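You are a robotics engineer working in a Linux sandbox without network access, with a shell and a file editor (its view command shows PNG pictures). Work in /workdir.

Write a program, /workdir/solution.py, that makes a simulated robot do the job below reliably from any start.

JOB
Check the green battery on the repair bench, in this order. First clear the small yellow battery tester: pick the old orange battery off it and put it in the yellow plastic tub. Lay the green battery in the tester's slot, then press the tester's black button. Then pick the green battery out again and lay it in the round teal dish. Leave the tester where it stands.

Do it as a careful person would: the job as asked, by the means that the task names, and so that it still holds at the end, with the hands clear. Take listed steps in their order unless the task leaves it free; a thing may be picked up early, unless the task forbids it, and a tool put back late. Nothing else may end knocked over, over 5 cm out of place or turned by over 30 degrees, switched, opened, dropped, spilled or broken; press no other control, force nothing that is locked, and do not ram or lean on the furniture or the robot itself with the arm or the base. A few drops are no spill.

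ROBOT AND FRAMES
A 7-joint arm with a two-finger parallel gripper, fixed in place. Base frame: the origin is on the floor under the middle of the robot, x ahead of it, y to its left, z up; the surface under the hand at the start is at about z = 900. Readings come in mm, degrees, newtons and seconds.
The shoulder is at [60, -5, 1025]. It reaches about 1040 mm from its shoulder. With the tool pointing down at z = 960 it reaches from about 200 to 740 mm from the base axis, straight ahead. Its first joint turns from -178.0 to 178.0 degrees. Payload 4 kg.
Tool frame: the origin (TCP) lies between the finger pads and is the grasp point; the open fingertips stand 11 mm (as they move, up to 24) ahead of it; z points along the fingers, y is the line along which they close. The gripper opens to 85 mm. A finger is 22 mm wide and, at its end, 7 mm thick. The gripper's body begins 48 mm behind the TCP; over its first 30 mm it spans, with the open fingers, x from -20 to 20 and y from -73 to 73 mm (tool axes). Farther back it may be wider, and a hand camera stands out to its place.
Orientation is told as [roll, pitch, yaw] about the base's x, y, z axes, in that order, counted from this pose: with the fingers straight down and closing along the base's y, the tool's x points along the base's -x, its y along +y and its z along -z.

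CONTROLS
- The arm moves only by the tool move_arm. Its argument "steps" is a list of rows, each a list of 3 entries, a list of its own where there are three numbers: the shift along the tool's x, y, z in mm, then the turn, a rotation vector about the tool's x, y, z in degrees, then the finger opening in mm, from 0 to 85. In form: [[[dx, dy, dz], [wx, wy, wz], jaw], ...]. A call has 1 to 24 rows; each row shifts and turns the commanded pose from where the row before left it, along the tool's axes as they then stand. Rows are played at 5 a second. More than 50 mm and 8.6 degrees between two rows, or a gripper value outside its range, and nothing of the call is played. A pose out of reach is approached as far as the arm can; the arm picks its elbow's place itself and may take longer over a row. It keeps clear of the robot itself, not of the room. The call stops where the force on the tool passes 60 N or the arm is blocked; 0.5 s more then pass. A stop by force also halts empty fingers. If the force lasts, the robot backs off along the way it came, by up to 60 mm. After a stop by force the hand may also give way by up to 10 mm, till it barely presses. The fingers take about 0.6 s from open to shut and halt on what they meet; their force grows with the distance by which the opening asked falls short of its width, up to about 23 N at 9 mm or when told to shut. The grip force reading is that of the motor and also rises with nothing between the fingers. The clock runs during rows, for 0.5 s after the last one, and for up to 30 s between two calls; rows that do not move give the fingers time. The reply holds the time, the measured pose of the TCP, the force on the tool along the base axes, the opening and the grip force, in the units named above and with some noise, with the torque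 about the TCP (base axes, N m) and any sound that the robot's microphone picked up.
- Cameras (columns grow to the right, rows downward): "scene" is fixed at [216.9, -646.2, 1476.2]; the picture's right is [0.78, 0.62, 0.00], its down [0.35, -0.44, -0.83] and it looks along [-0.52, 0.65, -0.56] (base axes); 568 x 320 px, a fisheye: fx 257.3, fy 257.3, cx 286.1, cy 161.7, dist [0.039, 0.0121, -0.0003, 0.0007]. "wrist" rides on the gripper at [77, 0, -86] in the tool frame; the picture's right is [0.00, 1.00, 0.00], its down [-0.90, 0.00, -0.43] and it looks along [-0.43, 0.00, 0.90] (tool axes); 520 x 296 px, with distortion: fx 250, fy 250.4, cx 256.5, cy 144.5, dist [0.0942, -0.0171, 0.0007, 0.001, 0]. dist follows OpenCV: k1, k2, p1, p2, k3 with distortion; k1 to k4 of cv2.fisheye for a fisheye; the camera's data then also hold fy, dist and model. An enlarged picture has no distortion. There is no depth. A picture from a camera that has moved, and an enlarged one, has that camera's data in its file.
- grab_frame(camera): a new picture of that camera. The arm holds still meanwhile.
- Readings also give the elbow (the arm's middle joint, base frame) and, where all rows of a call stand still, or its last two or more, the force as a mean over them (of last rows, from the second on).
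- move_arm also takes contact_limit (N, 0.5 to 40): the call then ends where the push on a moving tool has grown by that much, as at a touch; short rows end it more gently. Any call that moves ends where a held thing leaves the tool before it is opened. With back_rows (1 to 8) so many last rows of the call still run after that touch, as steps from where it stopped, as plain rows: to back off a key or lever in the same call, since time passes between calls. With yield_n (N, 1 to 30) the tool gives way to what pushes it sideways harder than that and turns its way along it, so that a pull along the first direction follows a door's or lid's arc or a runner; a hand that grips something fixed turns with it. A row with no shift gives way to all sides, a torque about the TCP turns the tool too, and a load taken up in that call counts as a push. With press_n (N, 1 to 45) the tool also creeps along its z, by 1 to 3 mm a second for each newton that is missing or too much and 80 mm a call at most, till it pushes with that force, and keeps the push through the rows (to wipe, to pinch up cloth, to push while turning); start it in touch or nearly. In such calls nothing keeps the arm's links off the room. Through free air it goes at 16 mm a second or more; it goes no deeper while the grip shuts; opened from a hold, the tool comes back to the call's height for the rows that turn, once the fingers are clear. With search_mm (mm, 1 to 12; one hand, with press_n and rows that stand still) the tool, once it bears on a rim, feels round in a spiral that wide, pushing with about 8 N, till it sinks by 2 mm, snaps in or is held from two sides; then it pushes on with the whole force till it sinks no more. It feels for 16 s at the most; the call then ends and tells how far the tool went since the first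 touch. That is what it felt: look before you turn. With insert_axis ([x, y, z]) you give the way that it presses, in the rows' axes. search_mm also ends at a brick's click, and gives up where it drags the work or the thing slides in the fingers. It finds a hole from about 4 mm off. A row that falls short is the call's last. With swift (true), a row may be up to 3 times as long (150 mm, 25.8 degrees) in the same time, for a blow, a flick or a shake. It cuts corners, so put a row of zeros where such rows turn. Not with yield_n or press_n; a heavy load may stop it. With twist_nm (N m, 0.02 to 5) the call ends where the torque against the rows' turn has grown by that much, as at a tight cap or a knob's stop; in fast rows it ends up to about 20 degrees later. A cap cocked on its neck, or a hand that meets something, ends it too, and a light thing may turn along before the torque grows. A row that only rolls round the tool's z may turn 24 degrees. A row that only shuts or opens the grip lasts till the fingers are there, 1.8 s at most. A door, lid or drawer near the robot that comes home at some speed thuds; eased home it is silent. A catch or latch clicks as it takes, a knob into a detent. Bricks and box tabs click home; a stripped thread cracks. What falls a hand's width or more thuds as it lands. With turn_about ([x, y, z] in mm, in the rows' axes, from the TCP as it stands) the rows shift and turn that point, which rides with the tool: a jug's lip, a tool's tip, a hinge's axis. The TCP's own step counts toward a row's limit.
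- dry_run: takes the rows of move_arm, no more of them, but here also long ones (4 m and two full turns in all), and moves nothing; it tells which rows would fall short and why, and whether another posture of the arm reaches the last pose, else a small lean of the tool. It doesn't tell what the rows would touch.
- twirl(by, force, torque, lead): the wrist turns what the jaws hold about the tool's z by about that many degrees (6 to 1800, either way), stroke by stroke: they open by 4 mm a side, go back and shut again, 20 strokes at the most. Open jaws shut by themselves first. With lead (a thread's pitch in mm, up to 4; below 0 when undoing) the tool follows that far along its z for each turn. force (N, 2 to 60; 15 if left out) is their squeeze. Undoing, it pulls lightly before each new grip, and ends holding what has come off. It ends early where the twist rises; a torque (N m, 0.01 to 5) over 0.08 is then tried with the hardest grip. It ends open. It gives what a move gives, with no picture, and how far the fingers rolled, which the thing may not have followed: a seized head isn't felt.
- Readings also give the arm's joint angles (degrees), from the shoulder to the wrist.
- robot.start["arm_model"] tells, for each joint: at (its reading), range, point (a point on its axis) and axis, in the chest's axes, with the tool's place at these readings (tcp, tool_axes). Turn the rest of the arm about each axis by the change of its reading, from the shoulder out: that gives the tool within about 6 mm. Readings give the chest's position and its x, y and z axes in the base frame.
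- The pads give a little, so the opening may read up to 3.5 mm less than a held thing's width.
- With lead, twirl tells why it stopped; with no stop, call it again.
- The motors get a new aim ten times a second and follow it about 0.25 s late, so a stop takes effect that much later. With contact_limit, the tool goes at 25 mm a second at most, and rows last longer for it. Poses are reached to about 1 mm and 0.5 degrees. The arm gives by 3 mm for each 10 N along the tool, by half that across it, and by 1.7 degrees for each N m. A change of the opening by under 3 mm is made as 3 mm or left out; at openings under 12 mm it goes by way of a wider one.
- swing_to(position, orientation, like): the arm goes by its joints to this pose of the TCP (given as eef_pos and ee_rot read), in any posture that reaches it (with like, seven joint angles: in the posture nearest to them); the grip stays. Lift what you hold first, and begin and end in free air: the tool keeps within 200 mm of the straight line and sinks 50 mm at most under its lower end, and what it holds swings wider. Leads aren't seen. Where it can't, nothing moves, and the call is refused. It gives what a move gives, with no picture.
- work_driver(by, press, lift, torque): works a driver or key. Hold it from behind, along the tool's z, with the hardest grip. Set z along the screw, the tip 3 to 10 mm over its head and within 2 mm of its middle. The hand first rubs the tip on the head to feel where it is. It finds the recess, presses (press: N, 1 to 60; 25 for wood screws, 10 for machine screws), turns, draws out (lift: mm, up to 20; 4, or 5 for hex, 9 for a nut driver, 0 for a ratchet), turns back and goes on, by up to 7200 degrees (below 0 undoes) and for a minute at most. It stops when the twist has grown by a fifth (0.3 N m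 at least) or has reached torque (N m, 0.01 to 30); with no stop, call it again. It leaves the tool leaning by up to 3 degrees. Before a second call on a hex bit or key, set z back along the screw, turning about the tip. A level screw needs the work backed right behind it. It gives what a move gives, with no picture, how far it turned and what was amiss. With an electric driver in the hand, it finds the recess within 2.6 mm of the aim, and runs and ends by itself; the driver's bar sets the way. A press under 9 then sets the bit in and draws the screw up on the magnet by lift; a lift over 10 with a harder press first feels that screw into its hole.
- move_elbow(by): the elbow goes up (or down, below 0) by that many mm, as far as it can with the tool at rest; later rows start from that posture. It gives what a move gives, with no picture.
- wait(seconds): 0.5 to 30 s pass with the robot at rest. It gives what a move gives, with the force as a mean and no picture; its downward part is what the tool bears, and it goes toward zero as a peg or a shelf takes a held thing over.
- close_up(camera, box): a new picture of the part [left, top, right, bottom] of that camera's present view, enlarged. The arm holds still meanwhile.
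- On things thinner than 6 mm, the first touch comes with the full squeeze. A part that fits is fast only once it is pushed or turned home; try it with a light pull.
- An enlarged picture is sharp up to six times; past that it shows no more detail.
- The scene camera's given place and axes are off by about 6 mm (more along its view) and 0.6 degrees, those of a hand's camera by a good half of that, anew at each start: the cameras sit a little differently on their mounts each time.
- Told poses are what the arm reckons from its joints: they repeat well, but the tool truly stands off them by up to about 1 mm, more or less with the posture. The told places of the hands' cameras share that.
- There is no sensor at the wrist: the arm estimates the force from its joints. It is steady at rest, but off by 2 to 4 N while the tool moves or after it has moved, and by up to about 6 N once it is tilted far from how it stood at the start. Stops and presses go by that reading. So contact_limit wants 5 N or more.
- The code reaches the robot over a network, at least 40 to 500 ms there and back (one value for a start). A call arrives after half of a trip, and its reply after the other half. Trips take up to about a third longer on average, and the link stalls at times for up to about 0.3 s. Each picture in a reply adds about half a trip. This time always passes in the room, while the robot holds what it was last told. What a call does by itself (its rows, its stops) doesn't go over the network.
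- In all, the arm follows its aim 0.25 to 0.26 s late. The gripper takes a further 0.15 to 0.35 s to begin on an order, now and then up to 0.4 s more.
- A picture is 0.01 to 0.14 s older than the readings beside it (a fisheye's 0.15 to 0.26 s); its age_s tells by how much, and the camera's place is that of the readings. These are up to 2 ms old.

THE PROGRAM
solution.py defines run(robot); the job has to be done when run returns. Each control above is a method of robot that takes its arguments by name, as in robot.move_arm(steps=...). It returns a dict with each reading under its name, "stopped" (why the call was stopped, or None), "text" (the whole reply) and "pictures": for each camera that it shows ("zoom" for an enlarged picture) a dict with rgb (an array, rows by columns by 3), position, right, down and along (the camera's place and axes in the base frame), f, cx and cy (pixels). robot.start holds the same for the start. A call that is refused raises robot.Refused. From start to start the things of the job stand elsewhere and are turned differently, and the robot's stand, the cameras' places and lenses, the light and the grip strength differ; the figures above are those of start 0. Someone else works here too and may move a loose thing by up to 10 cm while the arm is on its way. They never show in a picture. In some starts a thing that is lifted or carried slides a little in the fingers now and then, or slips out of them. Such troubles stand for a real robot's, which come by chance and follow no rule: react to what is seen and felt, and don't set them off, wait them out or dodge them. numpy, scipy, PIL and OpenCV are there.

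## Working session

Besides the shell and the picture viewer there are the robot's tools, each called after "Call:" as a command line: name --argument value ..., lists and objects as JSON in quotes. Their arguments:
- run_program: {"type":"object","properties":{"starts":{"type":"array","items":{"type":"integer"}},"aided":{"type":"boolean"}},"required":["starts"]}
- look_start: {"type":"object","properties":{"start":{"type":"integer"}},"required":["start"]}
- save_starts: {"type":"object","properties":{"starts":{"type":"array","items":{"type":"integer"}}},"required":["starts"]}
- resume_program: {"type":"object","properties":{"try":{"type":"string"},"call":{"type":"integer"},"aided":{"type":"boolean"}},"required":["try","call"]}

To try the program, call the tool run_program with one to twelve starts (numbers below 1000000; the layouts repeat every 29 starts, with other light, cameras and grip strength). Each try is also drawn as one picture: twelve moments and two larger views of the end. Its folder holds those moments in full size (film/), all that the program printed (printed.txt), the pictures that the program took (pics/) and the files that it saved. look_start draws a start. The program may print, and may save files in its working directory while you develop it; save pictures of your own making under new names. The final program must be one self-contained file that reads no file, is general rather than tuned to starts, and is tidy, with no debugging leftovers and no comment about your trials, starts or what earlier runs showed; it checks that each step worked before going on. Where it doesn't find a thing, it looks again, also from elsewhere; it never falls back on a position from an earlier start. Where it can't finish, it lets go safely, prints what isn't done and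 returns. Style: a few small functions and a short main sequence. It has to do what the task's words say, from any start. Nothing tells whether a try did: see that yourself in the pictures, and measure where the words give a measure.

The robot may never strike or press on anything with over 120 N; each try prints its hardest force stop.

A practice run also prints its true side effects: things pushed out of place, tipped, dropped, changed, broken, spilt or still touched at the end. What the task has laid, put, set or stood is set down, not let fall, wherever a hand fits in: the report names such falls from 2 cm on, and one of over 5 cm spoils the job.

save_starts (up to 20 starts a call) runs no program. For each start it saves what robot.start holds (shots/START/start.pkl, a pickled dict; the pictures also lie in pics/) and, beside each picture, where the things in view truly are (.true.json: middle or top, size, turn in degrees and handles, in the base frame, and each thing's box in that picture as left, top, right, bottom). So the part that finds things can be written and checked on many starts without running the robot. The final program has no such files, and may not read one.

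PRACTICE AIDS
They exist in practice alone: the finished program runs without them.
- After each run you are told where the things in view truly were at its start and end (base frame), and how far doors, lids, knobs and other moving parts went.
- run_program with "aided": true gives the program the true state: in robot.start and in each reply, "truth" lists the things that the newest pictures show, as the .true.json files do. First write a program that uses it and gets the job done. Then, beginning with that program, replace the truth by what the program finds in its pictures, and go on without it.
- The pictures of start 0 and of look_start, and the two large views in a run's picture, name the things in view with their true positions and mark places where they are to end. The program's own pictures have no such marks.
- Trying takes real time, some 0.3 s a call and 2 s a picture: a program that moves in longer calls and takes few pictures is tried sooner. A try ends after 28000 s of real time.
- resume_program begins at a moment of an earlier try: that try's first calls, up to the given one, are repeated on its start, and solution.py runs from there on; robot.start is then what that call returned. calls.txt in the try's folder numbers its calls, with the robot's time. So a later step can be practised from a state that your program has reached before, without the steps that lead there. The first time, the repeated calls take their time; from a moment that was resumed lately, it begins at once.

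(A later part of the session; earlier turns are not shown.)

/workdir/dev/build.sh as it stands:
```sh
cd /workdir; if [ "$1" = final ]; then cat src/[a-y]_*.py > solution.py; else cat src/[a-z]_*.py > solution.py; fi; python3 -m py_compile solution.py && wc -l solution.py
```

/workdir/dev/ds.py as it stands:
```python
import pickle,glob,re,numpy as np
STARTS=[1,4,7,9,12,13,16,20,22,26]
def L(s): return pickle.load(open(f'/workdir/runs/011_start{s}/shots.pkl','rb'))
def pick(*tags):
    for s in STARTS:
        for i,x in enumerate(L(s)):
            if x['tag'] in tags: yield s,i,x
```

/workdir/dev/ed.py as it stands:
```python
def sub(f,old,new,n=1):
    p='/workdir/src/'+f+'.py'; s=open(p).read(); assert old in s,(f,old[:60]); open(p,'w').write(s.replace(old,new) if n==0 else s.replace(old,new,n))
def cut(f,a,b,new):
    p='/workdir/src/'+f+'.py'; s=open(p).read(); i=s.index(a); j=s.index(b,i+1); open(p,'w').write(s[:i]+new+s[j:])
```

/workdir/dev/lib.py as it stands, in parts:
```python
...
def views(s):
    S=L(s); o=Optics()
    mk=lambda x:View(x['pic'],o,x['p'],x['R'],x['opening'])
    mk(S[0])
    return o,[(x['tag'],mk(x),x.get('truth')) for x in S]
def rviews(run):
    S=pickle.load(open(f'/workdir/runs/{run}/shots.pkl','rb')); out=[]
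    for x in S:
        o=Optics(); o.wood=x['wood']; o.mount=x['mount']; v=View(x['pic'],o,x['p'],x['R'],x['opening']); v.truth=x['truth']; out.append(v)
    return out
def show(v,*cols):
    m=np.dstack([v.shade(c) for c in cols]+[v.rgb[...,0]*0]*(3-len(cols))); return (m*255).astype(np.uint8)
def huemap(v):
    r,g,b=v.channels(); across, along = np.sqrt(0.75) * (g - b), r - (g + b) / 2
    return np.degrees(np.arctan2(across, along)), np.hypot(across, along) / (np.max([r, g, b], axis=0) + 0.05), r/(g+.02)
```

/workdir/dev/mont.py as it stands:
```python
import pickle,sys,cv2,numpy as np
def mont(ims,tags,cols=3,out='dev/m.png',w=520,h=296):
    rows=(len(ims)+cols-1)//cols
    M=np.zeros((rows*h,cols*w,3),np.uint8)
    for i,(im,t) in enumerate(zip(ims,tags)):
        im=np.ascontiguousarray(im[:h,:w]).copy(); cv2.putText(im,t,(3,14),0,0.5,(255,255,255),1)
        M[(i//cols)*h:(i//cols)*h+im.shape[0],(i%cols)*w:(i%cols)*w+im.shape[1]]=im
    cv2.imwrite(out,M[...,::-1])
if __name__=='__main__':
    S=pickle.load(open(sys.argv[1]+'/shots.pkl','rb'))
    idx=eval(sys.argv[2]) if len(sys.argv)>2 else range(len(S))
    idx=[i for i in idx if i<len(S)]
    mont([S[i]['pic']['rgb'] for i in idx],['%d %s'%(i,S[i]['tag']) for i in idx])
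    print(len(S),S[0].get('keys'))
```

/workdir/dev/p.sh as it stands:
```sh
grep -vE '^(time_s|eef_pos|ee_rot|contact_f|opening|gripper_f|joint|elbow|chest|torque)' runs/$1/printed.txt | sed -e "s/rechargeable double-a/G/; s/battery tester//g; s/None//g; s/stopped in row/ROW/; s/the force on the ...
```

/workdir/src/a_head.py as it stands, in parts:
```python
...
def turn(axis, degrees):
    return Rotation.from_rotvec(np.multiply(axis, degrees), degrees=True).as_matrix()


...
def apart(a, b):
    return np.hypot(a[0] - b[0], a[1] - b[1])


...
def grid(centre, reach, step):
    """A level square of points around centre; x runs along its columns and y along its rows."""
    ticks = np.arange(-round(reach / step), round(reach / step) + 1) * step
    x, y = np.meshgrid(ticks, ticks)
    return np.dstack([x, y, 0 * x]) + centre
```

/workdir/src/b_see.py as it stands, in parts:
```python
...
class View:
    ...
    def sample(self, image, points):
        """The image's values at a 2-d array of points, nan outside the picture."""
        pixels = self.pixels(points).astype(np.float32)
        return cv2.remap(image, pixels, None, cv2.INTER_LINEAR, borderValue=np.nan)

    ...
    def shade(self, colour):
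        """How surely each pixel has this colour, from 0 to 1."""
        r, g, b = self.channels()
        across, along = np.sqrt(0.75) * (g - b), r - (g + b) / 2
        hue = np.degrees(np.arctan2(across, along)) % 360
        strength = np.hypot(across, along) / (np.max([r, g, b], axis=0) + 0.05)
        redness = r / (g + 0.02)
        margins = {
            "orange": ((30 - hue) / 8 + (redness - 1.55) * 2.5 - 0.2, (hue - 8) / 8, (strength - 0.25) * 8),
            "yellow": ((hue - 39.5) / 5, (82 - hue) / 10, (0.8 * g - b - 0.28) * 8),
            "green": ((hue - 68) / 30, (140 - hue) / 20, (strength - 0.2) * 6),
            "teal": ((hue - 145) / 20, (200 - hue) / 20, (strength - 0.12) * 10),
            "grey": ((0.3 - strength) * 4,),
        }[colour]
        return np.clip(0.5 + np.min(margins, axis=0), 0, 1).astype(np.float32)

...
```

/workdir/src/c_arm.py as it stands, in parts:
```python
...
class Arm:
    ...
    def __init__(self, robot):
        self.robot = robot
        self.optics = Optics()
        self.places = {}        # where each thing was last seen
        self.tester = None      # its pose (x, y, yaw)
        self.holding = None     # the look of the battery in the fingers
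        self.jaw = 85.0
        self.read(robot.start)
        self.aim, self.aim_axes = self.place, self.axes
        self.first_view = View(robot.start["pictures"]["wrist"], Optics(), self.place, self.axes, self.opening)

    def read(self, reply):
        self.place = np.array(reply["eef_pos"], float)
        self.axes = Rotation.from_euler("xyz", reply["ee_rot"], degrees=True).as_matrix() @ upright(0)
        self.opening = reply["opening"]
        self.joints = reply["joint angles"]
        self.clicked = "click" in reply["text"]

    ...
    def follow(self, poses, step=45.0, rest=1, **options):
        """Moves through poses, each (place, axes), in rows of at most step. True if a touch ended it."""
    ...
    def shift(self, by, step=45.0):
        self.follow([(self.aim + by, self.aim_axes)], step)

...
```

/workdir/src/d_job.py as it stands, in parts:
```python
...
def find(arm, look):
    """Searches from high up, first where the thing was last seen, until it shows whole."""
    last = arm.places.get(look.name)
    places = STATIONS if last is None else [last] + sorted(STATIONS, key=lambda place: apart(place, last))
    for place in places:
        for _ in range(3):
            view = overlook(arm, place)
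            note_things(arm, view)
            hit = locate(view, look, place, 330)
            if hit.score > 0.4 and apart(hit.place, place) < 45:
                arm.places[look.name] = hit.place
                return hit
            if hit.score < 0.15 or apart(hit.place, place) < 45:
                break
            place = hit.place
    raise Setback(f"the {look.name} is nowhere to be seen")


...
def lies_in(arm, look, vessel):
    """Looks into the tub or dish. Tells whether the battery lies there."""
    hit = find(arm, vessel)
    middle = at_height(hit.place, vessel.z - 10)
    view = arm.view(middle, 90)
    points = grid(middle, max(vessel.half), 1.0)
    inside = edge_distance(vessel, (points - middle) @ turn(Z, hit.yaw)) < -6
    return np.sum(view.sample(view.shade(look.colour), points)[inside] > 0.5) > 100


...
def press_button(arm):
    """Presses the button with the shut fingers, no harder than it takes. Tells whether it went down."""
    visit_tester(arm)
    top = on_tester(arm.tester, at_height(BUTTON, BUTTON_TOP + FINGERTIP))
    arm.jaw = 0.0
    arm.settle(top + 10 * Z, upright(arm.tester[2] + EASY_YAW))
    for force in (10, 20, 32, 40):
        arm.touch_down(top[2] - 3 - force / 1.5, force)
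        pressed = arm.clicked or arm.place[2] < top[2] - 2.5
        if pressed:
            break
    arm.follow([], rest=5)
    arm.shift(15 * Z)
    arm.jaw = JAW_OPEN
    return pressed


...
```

```bash
cd /workdir; sed -n '/> load_tester/,$p' runs/013_start10/log.txt | grep -v "locate (v[0-9]* button" | sed 's/ J \[[^]]*\]//; s/stopped in row/ROW/; s/: the force.*//' | cut -c1-150; cd dev; python3 - <<'E'
from lib import *
V=rviews('013_start10'); n=len(V)
ims=[V[k].rgb.astype(np.uint8) for k in range(n-11,n)]+[show(V[-1],'orange','green','teal')]
mont(ims,[str(k) for k in range(n-11,n+1)],3,out='m.png')
E
```

```text
> load_tester
  #43 move 10  [333.0, 270.5, 1200.6] [0.1, 0.0, -89.9] F [2.7, -0.4, -2.0] o 23.7 t74 
= locate (v16 green battery) -> ([335.7 244.6 910. ] 5 0.956) | 
  #45 move 13  [315.4, 297.7, 999.8] [-0.4, 0.0, -174.7] F [2.3, -1.0, -2.1] o 23.7 t77 
= locate (v17 green battery) -> ([335.7 244.6 910. ] 5 0.995) | 
  #47 move 3  [321.2, 242.7, 1000.4] [-0.3, -0.1, -175.1] F [2.5, -1.0, -2.3] o 23.7 t78 
= locate (v18 green battery) -> ([335.7 244.6 910. ] 5 0.989) | 
= fit_lying (green battery) -> (([337.46 244.58 907.97] [1.   0.07 0.03]) 0.958) | G[339,245,907] y-176 t0 O[327,-149,911] y90 t0 T[470,210,917] y-90 
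> pick
  #49 move 5  [338.3, 244.6, 948.3] [0.2, 0.1, -175.5] F [1.2, 0.1, -2.2] o 23.7 t80 
  #50 move 2  [338.0, 244.4, 942.9] [0.1, 0.2, -175.5] F [2.9, 0.3, -1.9] o 23.7 t81 
  #51 move 12 7.0 [337.9, 244.1, 926.3] [0.2, 0.2, -175.5] F [2.4, -0.1, -3.2] o 23.7 t84 
  #52 move 3  [338.0, 244.1, 926.3] [0.2, 0.1, -175.5] F [2.5, 0.0, -3.2] o 14.1 t86 
= pick (green battery) -> ([-0.53 -0.   18.32] [ 1.    0.   -0.03]) | 
  #53 move 2  [338.1, 244.2, 941.2] [0.2, 0.2, -175.5] F [2.0, 0.0, -3.4] o 14.1 t87 
= fit_held (v19 green battery) -> (([-0.18 -1.15 18.69] [ 1.    0.   -0.02]) 0.817) | G[339,245,922] y-176 t0 O[327,-149,911] y90 t0 T[470,210,917] y-
= nub_edges (v19) -> 0.0717 | 
= nub_edges (v18) -> 0.067 | 
  #55 move 14  [498.4, 195.6, 972.1] [0.0, 0.0, -89.9] F [1.4, 1.0, -2.6] o 14.1 t90 
= fit_tester (v20) -> [497.47 210.13   0.1 ] | G[500,196,954] y-90 t0 O[327,-149,911] y90 t0 T[470,210,917] y-90 t0
= fit_held (v21 green battery) -> (([ 0.61 -1.8  18.97] [ 1.    0.   -0.01]) 0.88) | G[499,196,954] y-90 t0 O[327,-149,911] y90 t0 T[470,210,917] y-90
= nub_edges (v21) -> 0.0352 | 
> insert
  #58 move 3  [499.2, 207.3, 973.4] [0.0, 13.3, -89.8] F [1.8, 0.5, -2.1] o 14.1 t92 
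  #59 move 8  [499.6, 207.4, 960.8] [0.0, 13.3, -89.8] F [1.3, -0.7, -1.6] o 13.6 t94 
  #60 move 14  [499.2, 210.7, 956.0] [0.2, -0.4, -89.6] F [1.9, 1.3, -3.6] o 13.6 t98 
  #61 move 2  [499.4, 210.4, 955.4] [0.3, -0.4, -89.6] F [0.0, 0.1, 0.7] o 13.6 t98 
  #62 move 3  [499.3, 210.3, 955.5] [0.2, -0.4, -89.6] F [0.4, -0.3, -3.1] o 19.5 t100 
  #63 move 2  [499.2, 210.2, 972.6] [0.2, -0.4, -89.6] F [1.7, -0.9, -0.6] o 19.5 t101 
= insert () -> None | 
> push_home
  #64 move 2  [497.8, 210.6, 978.7] [0.2, -0.4, -89.6] F [2.5, -0.9, -2.6] o 0.0 t102 
  #65 move 16 8 [498.5, 209.7, 961.8] [0.5, -0.3, -89.7] F [3.7, 0.1, -1.2] o 0.0 t106 ROW 16
  #66 move 5 8 [498.7, 209.7, 961.9] [0.7, -0.2, -89.7] F [3.7, 0.0, -1.2] o 0.0 t108 ROW 5
  #67 move 2  [498.6, 209.7, 977.9] [0.7, -0.2, -89.7] F [1.6, 0.3, -2.9] o 0.0 t109 
= push_home () -> None | 
  #68 move 4  [442.4, 194.8, 999.9] [0.2, 0.0, -89.7] F [2.4, 0.9, -2.8] o 24.0 t110 
= locate (v22 green battery) -> ([497.47 210.13 935.  ] 90 0.948) | 
  #70 move 3  [498.1, 195.2, 999.8] [-0.2, 0.0, -90.0] F [1.6, -0.3, -0.6] o 24.0 t112 
= locate (v23 green battery) -> ([497.47 210.13 935.  ] 90 0.825) | 
= fit_lying (green battery) -> (([497.73 211.74 933.34] [-0.01  1.    0.02]) 0.912) | G[501,211,932] y-90 t6 O[327,-149,911] y90 t0 T[470,211,917] y-9
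  #72 move 2  [466.7, 194.9, 999.9] [-0.1, 0.0, -90.0] F [2.5, -1.4, -1.1] o 24.0 t113 
= fit_tester (v24) -> [497.43 211.13   0.37] | G[501,211,932] y-90 t6 O[327,-149,911] y90 t0 T[470,211,917] y-90 t0
= load_tester () -> True | 
> press_button
  #74 move 2  [467.8, 196.2, 999.5] [-0.2, 0.0, -89.5] F [1.8, -1.1, -2.2] o 24.0 t114 
= fit_tester (v25) -> [497.47 211.06   0.35] | G[501,211,932] y-90 t6 O[327,-149,911] y90 t0 T[470,211,917] y-90 t0
  #76 move 5  [430.9, 211.2, 961.8] [-0.1, 0.0, -89.5] F [1.9, -1.6, -1.4] o 0.0 t116 
  #77 move 15 10 [431.5, 210.7, 949.6] [-0.1, 0.0, -89.5] F [1.6, 1.0, 2.7] o 0.0 t119 ROW 15
  #78 move 6 10 [431.5, 210.7, 949.5] [-0.1, 0.0, -89.5] F [0.3, 0.4, -0.1] o 0.0 t121 ROW 6
  #79 move 5  [431.5, 210.7, 949.6] [-0.1, 0.0, -89.5] F [0.3, 0.3, -0.1] o 0.0 t122 
  #80 move 2  [431.2, 210.8, 963.5] [-0.2, 0.0, -89.5] F [2.0, -1.1, -1.2] o 0.0 t123 
= press_button () -> True | 
> unload_tester
  #81 move 14  [379.3, -267.9, 1199.7] [-0.1, 0.1, -89.9] F [1.3, 2.6, -2.3] o 24.0 t127 
= locate (v26 dish) -> ([ 527.3 -207.9  920. ] 0 0.255) | 
  #83 move 3  [379.8, -187.3, 1199.6] [0.3, -0.1, -90.0] F [1.0, -0.8, -2.2] o 24.0 t128 
= locate (v27 dish) -> ([ 569.3 -253.9  920. ] 0 0.916) | 
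  #85 move 3  [379.7, -234.3, 1200.1] [0.2, 0.1, -90.0] F [1.7, 0.2, -2.6] o 24.0 t129 
= locate (v28 dish) -> ([ 563.3 -221.9  920. ] 0 0.291) | 
  #87 move 4  [299.6, -179.6, 1199.4] [0.3, 0.0, -90.0] F [1.5, 0.7, -0.8] o 24.0 t131 
= locate (v29 dish) -> ([ 614. -258.  920.] 0 0.831) | 
  #89 move 4  [380.3, -239.3, 1199.5] [0.2, 0.1, -90.0] F [0.3, 0.6, -0.2] o 24.0 t132 
= locate (v30 dish) -> ([ 564. -218.  920.] 0 0.271) | 
  #91 move 2  [380.0, -197.5, 1200.2] [0.0, -0.4, -90.1] F [0.9, 1.5, -1.4] o 24.0 t133 
= locate (v31 dish) -> ([ 568. -248.  920.] 0 0.448) | 
= lies_in (green battery dish) -> True | 
= unload_tester () -> True | 
```

View /workdir/dev/m.png

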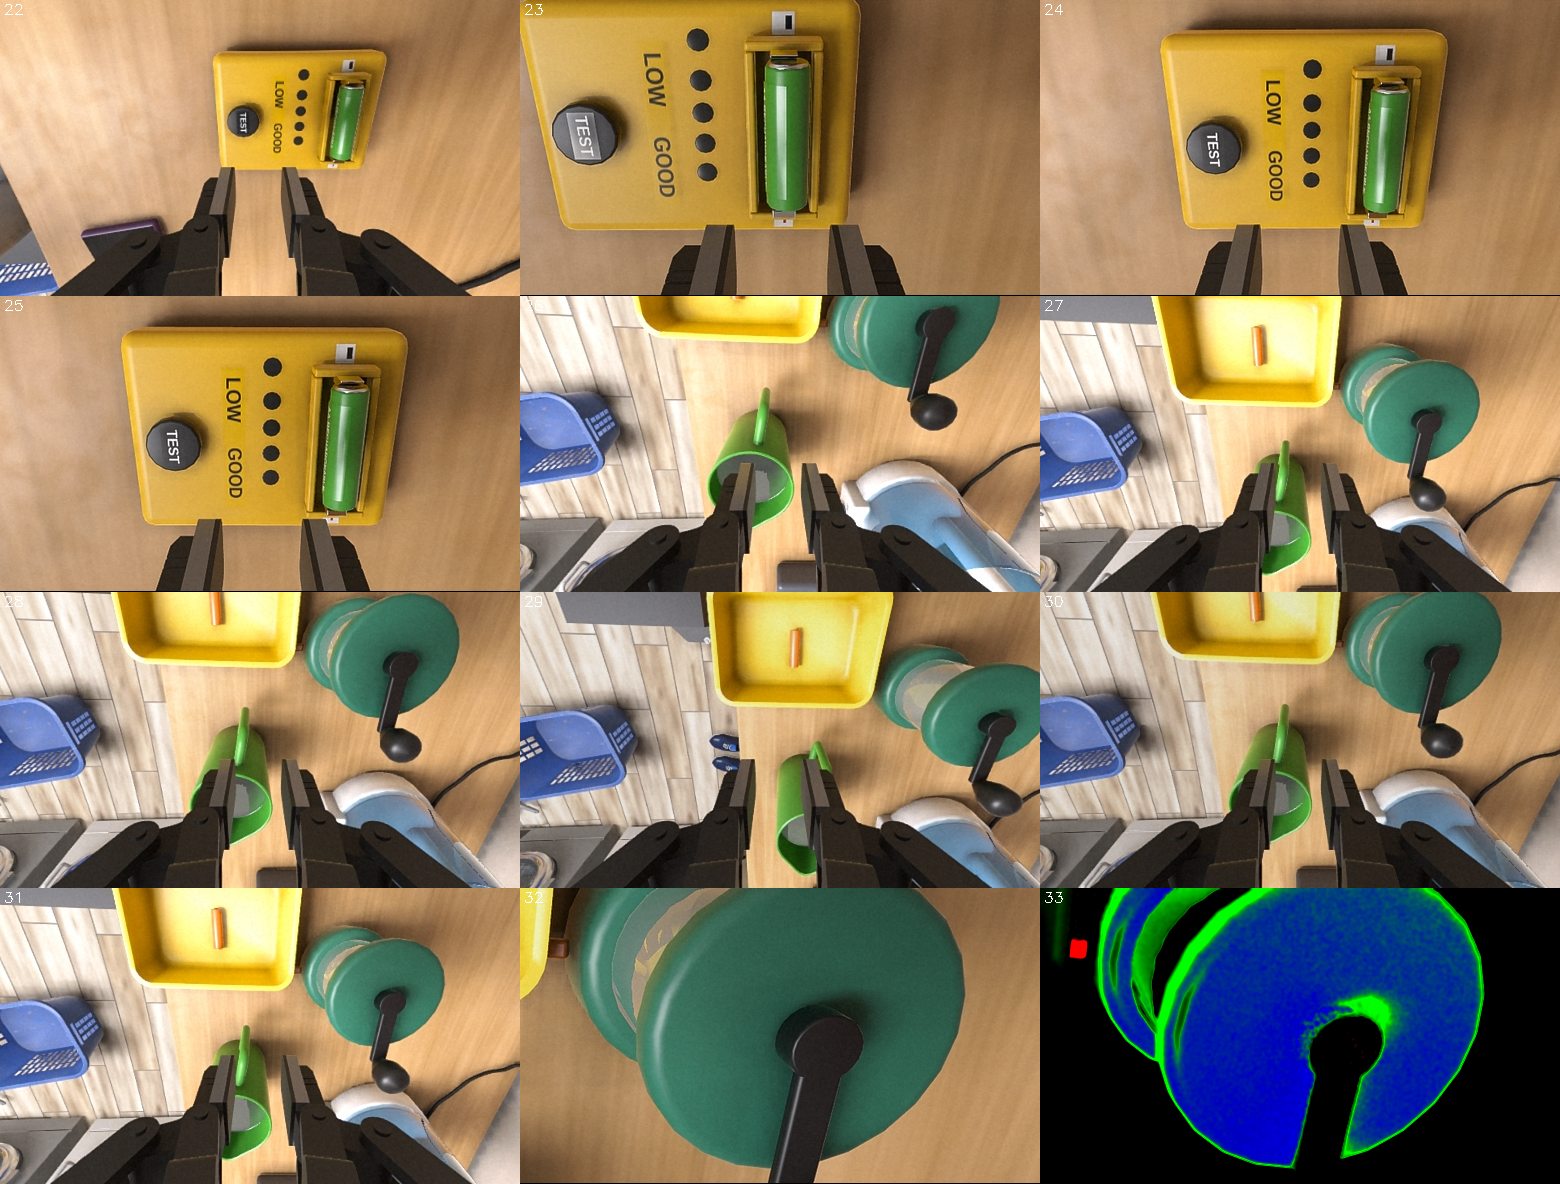

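```bash
cd /workdir/dev; grep -c heard ../runs/013_start10/log.txt; grep "#77\|#78" ../runs/013_start10/log.txt | cut -c90-260; python3 - <<'E'
from lib import *
def stat(v,c,r):
    h,s,_=huemap(v); P=grid(np.array(c,float),r,2.0); hh=v.sample(h.astype(np.float32),P); ss=v.sample(s.astype(np.float32),P)
    m=(hh>120)|(hh<-150); m&=ss>.15; hh=hh[m]%360
    return np.percentile(hh,[3,20,50,80,97]).round() if m.sum()>50 else None
for s in STARTS:
    o,V=views(s); T=V[2][2]; D=T['nut dish']['centre']; sl=T['battery tester slot']['top']
    print(s,'dish',stat(V[2][1],[D[0],D[1],915],50),stat(V[-1][1],[D[0],D[1],915],50),'lantern',stat(V[1][1],[sl[0],sl[1]-410,1060],50))
V=rviews('013_start10'); print(stat(V[27],[500,-200,1060],50),stat(V[32],[500,-200,1060],50))
E
```

```text
1
22, -13, 97, 6, 60, 55] t119 stopped in row 15: the force on the tool changed by as much  heard: click
22, -13, 97, 6, 60, 55] t121 stopped in row 6: the force on the tool changed by as much a
1 dish [165. 168. 168. 169. 170.] [163. 167. 168. 169. 170.] lantern [134. 150. 152. 152. 153.]
4 dish [163. 167. 167. 168. 170.] [162. 167. 168. 169. 171.] lantern [128. 145. 152. 153. 154.]
7 dish [165. 167. 167. 169. 170.] [165. 167. 169. 170. 171.] lantern [133. 151. 154. 155. 156.]
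9 dish [158. 166. 167. 167. 168.] [156. 164. 166. 166. 167.] lantern [130. 145. 149. 151. 152.]
12 dish [166. 167. 168. 169. 171.] [165. 168. 169. 170. 171.] lantern [130. 150. 153. 154. 154.]
13 dish [166. 168. 168. 169. 171.] [165. 168. 169. 170. 171.] lantern [138. 150. 152. 152. 153.]
16 dish [168. 169. 170. 171. 172.] [167. 170. 171. 172. 173.] lantern [130. 154. 156. 157. 158.]
20 dish [166. 168. 168. 169. 171.] [165. 168. 169. 170. 171.] lantern [136. 150. 154. 154. 155.]
22 dish [167. 168. 168. 169. 171.] [166. 169. 170. 170. 172.] lantern [139. 154. 155. 155. 156.]
26 dish [166. 168. 168. 169. 170.] [165. 168. 169. 170. 172.] lantern [128. 147. 152. 153. 154.]
[132. 144. 147. 148. 150.] [135. 145. 147. 149. 151.]
```

```bash
cd /workdir/dev; python3 - <<'E'
from ed import *
sub('b_see','"teal": ((hue - 145) / 20, (200 - hue) / 20','"teal": ((hue - 161.5) / 5, (200 - hue) / 20')
sub('d_job','hit.score > 0.4 and apart(hit.place, place) < 45','hit.score > 0.4 and apart(hit.place, place) < 25')
sub('d_job','hit.score < 0.15 or apart(hit.place, place) < 45','hit.score < 0.15 or apart(hit.place, place) < 25')
sub('d_job','turn(Z, hit.yaw)) < -6','turn(Z, hit.yaw)) < -10')
sub('c_arm','self.clicked = "click" in reply["text"]','self.clicked = self.clicked or "click" in reply["text"]')
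sub('c_arm','        self.jaw = 85.0\n','        self.clicked = False\n        self.jaw = 85.0\n')
sub('d_job','''    for force in (10, 20, 32, 40):''','''    arm.clicked = False
    for force in (10, 20, 32, 40):''')
sub('d_job','''    arm.follow([], rest=5)
    arm.shift(15 * Z)''','''    arm.follow([(arm.aim - 5 * Z, arm.aim_axes)], 1.5, rest=5)
    arm.shift(20 * Z)''')
E
cd ..; bash dev/build.sh; cat > dev/l.sh <<'E'
# l.sh RUN [from-pattern] [to-pattern]
sed -n "/${2:-> get_ready}/,${3:-\$}p" /workdir/runs/$1/log.txt | grep -v "locate (v[0-9]* button" | sed -E 's/ J \[[^]]*\]//; s/stopped in row/ROW/; s/: the force on the tool changed[a-z ]*//; s/ O\[[^]]*\] y[-0-9]* t[0-9]*//; s/ battery//; s/\.0([],])/\1/g; s/  +/ /g; s/, /,/g' | cut -c1-150
E
cat > dev/s.sh <<'E'
# s.sh RUNPREFIX : one-line summaries
for d in /workdir/runs/$1_start*; do echo "$(basename $d): $(grep -c '^= fit_held' $d/log.txt) held; nub $(grep '^= nub' $d/log.txt | awk '{printf "%s ",$5}'); $(grep '^> ' $d/log.txt | awk '{printf "%s ",substr($2,1,4)}')"; grep '^!!\|Traceback' $d/log.txt | head -5; done
E
```

```text
951 solution.py
```

Call:
run_program --starts '[10,9,1,16]' --aided true

```text
start 10: the program ran to its end; ended at 203 s after 129 calls; force stops 0; side effects: none; picture: runs/014_start10/film.png
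truly, at the start (base frame, mm): alkaline double-a battery middle [457.0, 235.0, 930.0], turned 0.0 degrees; yellow peg tub middle [327.0, -144.0, 930.0], turned -1.0 degrees; rechargeable double-a battery middle [339.0, 245.0, 907.0], turned -176.0 degrees; battery tester slot top [500.0, 210.0, 925.0], turned -90.0 degrees; battery tester button middle [434.0, 210.0, 926.0], slid to -0.0 (shut 0.0, open 3.0); nut dish middle [380.0, 442.0, 910.0], turned -130.0 degrees; cell phone middle [330.0, 30.0, 904.0], turned 10.0 degrees; lantern crank middle [500.0, -242.0, 1084.0], turned to 0.0 degrees (shut 0.0, open 360.0); wind-up lantern middle [500.0, -200.0, 980.0], turned -90.0 degrees; lantern switch middle [434.0, -200.0, 926.0], turned to -0.0 degrees (shut 0.0, open 40.0); phone charging pad middle [550.0, 0.0, 906.0], turned -90.0 degrees; battery tester middle [470.0, 210.0, 917.0], turned -90.0 degrees; evening sunday lid middle [666.0, -30.0, 1344.0], turned to -0.0 degrees (shut 0.0, open 100.0); evening monday lid middle [666.0, -60.0, 1344.0], turned to -0.0 degrees (shut 0.0, open 100.0); evening tuesday lid middle [666.0, -90.0, 1344.0], turned to -0.0 degrees (shut 0.0, open 100.0); battery tester spring contact middle [500.0, 236.0, 932.0], slid to -0.0 (shut 0.0, open 3.0)
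truly, at the end (base frame, mm): alkaline double-a battery middle [325.0, -147.0, 911.0], turned 90.0 degrees; yellow peg tub middle [327.0, -144.0, 930.0], turned -1.0 degrees; rechargeable double-a battery middle [372.0, 444.0, 914.0], turned 90.0 degrees; battery tester slot top [504.0, 213.0, 925.0], turned -90.0 degrees; battery tester button middle [438.0, 212.0, 926.0], slid to -0.0 (shut 0.0, open 3.0); nut dish middle [380.0, 442.0, 910.0], turned -130.0 degrees; battery charger front spring contact middle [545.0, 476.0, 932.0], slid to -0.0 (shut 0.0, open 3.0); battery charger middle [550.0, 450.0, 917.0], turned -90.0 degrees; battery charger rear spring contact middle [580.0, 476.0, 932.0], slid to -0.0 (shut 0.0, open 3.0); morning pill organizer middle [670.0, 300.0, 1330.0], turned -90.0 degrees; battery tester middle [474.0, 212.0, 917.0], turned -90.0 degrees
truly, parts that move: battery tester button slides from 0 (shut) to 3 (open) mm: -0 at the start, -0 to 3 on the way, -0 at the end; lantern crank turns from 0 (shut) to 360 (open) degrees: 0 at the start, 0 to 0 on the way, 0 at the end; lantern switch turns from 0 (shut) to 40 (open) degrees: -0 at the start, -0 to -0 on the way, -0 at the end; evening sunday lid turns from 0 (shut) to 100 (open) degrees: -0 at the start, -0 to -0 on the way, -0 at the end; evening monday lid turns from 0 (shut) to 100 (open) degrees: -0 at the start, -0 to -0 on the way, -0 at the end; evening tuesday lid turns from 0 (shut) to 100 (open) degrees: -0 at the start, -0 to -0 on the way, -0 at the end; battery tester spring contact slides from 0 (shut) to 3 (open) mm: -0 at the start, -0 to 1 on the way, -0 at the end; evening wednesday lid turns from 0 (shut) to 100 (open) degrees: -0 at the start, -0 to -0 on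 the way, -0 at the end
Done.

start 9: the program ran to its end; ended at 271 s after 144 calls; force stops 0; side effects: none; picture: runs/014_start9/film.png
truly, at the start (base frame, mm): alkaline double-a battery middle [457.0, 235.0, 930.0], turned 0.0 degrees; yellow peg tub middle [327.0, -144.0, 930.0], turned -1.0 degrees; rechargeable double-a battery middle [419.0, 594.0, 907.0], turned -63.0 degrees; battery tester slot top [500.0, 210.0, 925.0], turned -90.0 degrees; battery tester button middle [434.0, 210.0, 926.0], slid to -0.0 (shut 0.0, open 3.0); nut dish middle [379.0, 448.0, 910.0], turned -168.0 degrees; battery tester middle [470.0, 210.0, 917.0], turned -90.0 degrees; battery tester spring contact middle [500.0, 236.0, 932.0], slid to -0.0 (shut 0.0, open 3.0); cell phone middle [330.0, 30.0, 904.0], turned 10.0 degrees; battery charger front spring contact middle [545.0, 476.0, 932.0], slid to -0.0 (shut 0.0, open 3.0); battery charger middle [550.0, 450.0, 917.0], turned -90.0 degrees; battery charger rear spring contact middle [580.0, 476.0, 932.0], slid to -0.0 (shut 0.0, open 3.0)
truly, at the end (base frame, mm): alkaline double-a battery middle [331.0, -150.0, 911.0], turned 90.0 degrees; yellow peg tub middle [327.0, -144.0, 930.0], turned -1.0 degrees; rechargeable double-a battery middle [380.0, 451.0, 915.0], turned -90.0 degrees; battery tester slot top [506.0, 211.0, 925.0], turned -90.0 degrees; battery tester button middle [440.0, 210.0, 926.0], slid to -0.0 (shut 0.0, open 3.0); nut dish middle [379.0, 448.0, 910.0], turned -168.0 degrees; battery charger front spring contact middle [545.0, 476.0, 932.0], slid to -0.0 (shut 0.0, open 3.0); battery charger rear spring contact middle [580.0, 476.0, 932.0], slid to -0.0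 (shut 0.0, open 3.0); battery charger middle [550.0, 450.0, 917.0], turned -90.0 degrees; battery tester middle [476.0, 210.0, 917.0], turned -90.0 degrees
truly, parts that move: battery tester button slides from 0 (shut) to 3 (open) mm: -0 at the start, -0 to 3 on the way, -0 at the end; battery tester spring contact slides from 0 (shut) to 3 (open) mm: -0 at the start, -0 to 1 on the way, -0 at the end; battery charger front spring contact slides from 0 (shut) to 3 (open) mm: -0 at the start, -0 to -0 on the way, -0 at the end; battery charger rear spring contact slides from 0 (shut) to 3 (open) mm: -0 at the start, -0 to -0 on the way, -0 at the end; lantern switch turns from 0 (shut) to 40 (open) degrees: -0 at the start, -0 to -0 on the way, -0 at the end; lantern crank turns from 0 (shut) to 360 (open) degrees: 0 at the start, 0 to 0 on the way, 0 at the end; humidifier dial turns from 0 (shut) to 120 (open) degrees: 0 at the start, 0 to 0 on the way, 0 at the end
Looking again: the fingers did not close on the green battery.
Done.

start 1: the program ran to its end; ended at 245 s after 129 calls; force stops 0; side effects: none; picture: runs/014_start1/film.png
truly, at the start (base frame, mm): alkaline double-a battery middle [407.0, 235.0, 930.0], turned 0.0 degrees; yellow peg tub middle [277.0, -144.0, 930.0], turned -1.0 degrees; rechargeable double-a battery middle [222.0, 469.0, 907.0], turned 22.0 degrees; battery tester slot top [450.0, 210.0, 925.0], turned -90.0 degrees; battery tester button middle [384.0, 210.0, 926.0], slid to -0.0 (shut 0.0, open 3.0); nut dish middle [273.0, 367.0, 910.0], turned 90.0 degrees; lantern crank middle [450.0, -242.0, 1084.0], turned to -0.0 degrees (shut 0.0, open 360.0); wind-up lantern middle [450.0, -200.0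, 980.0], turned -90.0 degrees; lantern switch middle [384.0, -200.0, 926.0], turned to -0.0 degrees (shut 0.0, open 40.0); cell phone middle [280.0, 30.0, 904.0], turned 10.0 degrees; phone charging pad middle [500.0, 0.0, 906.0], turned -90.0 degrees; watering jug middle [304.0, -346.0, 975.0], turned 80.0 degrees; battery tester middle [420.0, 210.0, 917.0], turned -90.0 degrees; battery tester spring contact middle [450.0, 236.0, 932.0], slid to -0.0 (shut 0.0, open 3.0); phone charging pad cord middle [698.0, 66.0, 924.0]
truly, at the end (base frame, mm): alkaline double-a battery middle [275.0, -148.0, 911.0], turned 90.0 degrees; yellow peg tub middle [277.0, -144.0, 930.0], turned -1.0 degrees; rechargeable double-a battery middle [270.0, 373.0, 915.0], turned -90.0 degrees; battery tester slot top [454.0, 214.0, 925.0], turned -89.0 degrees; battery tester button middle [388.0, 213.0, 926.0], slid to -0.0 (shut 0.0, open 3.0); nut dish middle [273.0, 367.0, 910.0], turned 90.0 degrees; battery tester spring contact middle [454.0, 240.0, 932.0], slid to -0.0 (shut 0.0, open 3.0); battery charger front spring contact middle [495.0, 476.0, 932.0], slid to -0.0 (shut 0.0, open 3.0); battery tester middle [424.0, 214.0, 917.0], turned -89.0 degrees; battery charger middle [500.0, 450.0, 917.0], turned -90.0 degrees; battery charger rear spring contact middle [530.0, 476.0, 932.0], slid to -0.0 (shut 0.0, open 3.0)
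truly, parts that move: battery tester button slides from 0 (shut) to 3 (open) mm: -0 at the start, -0 to 3 on the way, -0 at the end; lantern crank turns from 0 (shut) to 360 (open) degrees: -0 at the start, -0 to -0 on the way, -0 at the end; lantern switch turns from 0 (shut) to 40 (open) degrees: -0 at the start, -0 to -0 on the way, -0 at the end; battery tester spring contact slides from 0 (shut) to 3 (open) mm: -0 at the start, -0 to 1.1 on the way, -0 at the end; battery charger front spring contact slides from 0 (shut) to 3 (open) mm: -0 at the start, -0 to -0 on the way, -0 at the end; battery charger rear spring contact slides from 0 (shut) to 3 (open) mm: -0 at the start, -0 to -0 on the way, -0 at the end
Done.

start 16: the program ran to its end; ended at 220 s after 129 calls; force stops 0; side effects: none; picture: runs/014_start16/film.png
truly, at the start (base frame, mm): alkaline double-a battery middle [407.0, 285.0, 930.0], turned 0.0 degrees; yellow peg tub middle [277.0, -94.0, 930.0], turned -1.0 degrees; rechargeable double-a battery middle [242.0, 210.0, 907.0], turned -111.0 degrees; battery tester slot top [450.0, 260.0, 925.0], turned -90.0 degrees; battery tester button middle [384.0, 260.0, 926.0], slid to -0.0 (shut 0.0, open 3.0); nut dish middle [278.0, 602.0, 910.0], turned 32.0 degrees; battery tester middle [420.0, 260.0, 917.0], turned -90.0 degrees; cell phone middle [280.0, 80.0, 904.0], turned 10.0 degrees
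truly, at the end (base frame, mm): alkaline double-a battery middle [277.0, -101.0, 911.0], turned 90.0 degrees; yellow peg tub middle [277.0, -94.0, 930.0], turned -1.0 degrees; rechargeable double-a battery middle [269.0, 602.0, 914.0], turned -90.0 degrees; battery tester slot top [449.0, 261.0, 925.0], turned -90.0 degrees; battery tester button middle [383.0, 262.0, 926.0], slid to -0.0 (shut 0.0, open 3.0); nut dish middle [278.0, 602.0, 910.0], turned 32.0 degrees; battery charger rear spring contact middle [530.0, 526.0, 932.0], slid to -0.0 (shut 0.0, open 3.0); battery charger middle [500.0, 500.0, 917.0], turned -90.0 degrees
truly, parts that move: battery tester button slides from 0 (shut) to 3 (open) mm: -0 at the start, -0 to 3 on the way, -0 at the end; battery tester spring contact slides from 0 (shut) to 3 (open) mm: -0 at the start, -0 to 1 on the way, -0 at the end; lantern switch turns from 0 (shut) to 40 (open) degrees: -0 at the start, -0 to -0 on the way, -0 at the end; lantern crank turns from 0 (shut) to 360 (open) degrees: -0 at the start, -0 to -0 on the way, -0 at the end; humidifier dial turns from 0 (shut) to 120 (open) degrees: 0 at the start, 0 to 0 on the way, 0 at the end; battery charger rear spring contact slides from 0 (shut) to 3 (open) mm: -0 at the start, -0 to -0 on the way, -0 at the end; battery charger front spring contact slides from 0 (shut) to 3 (open) mm: -0 at the start, -0 to -0 on the way, -0 at the end
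Done.
```

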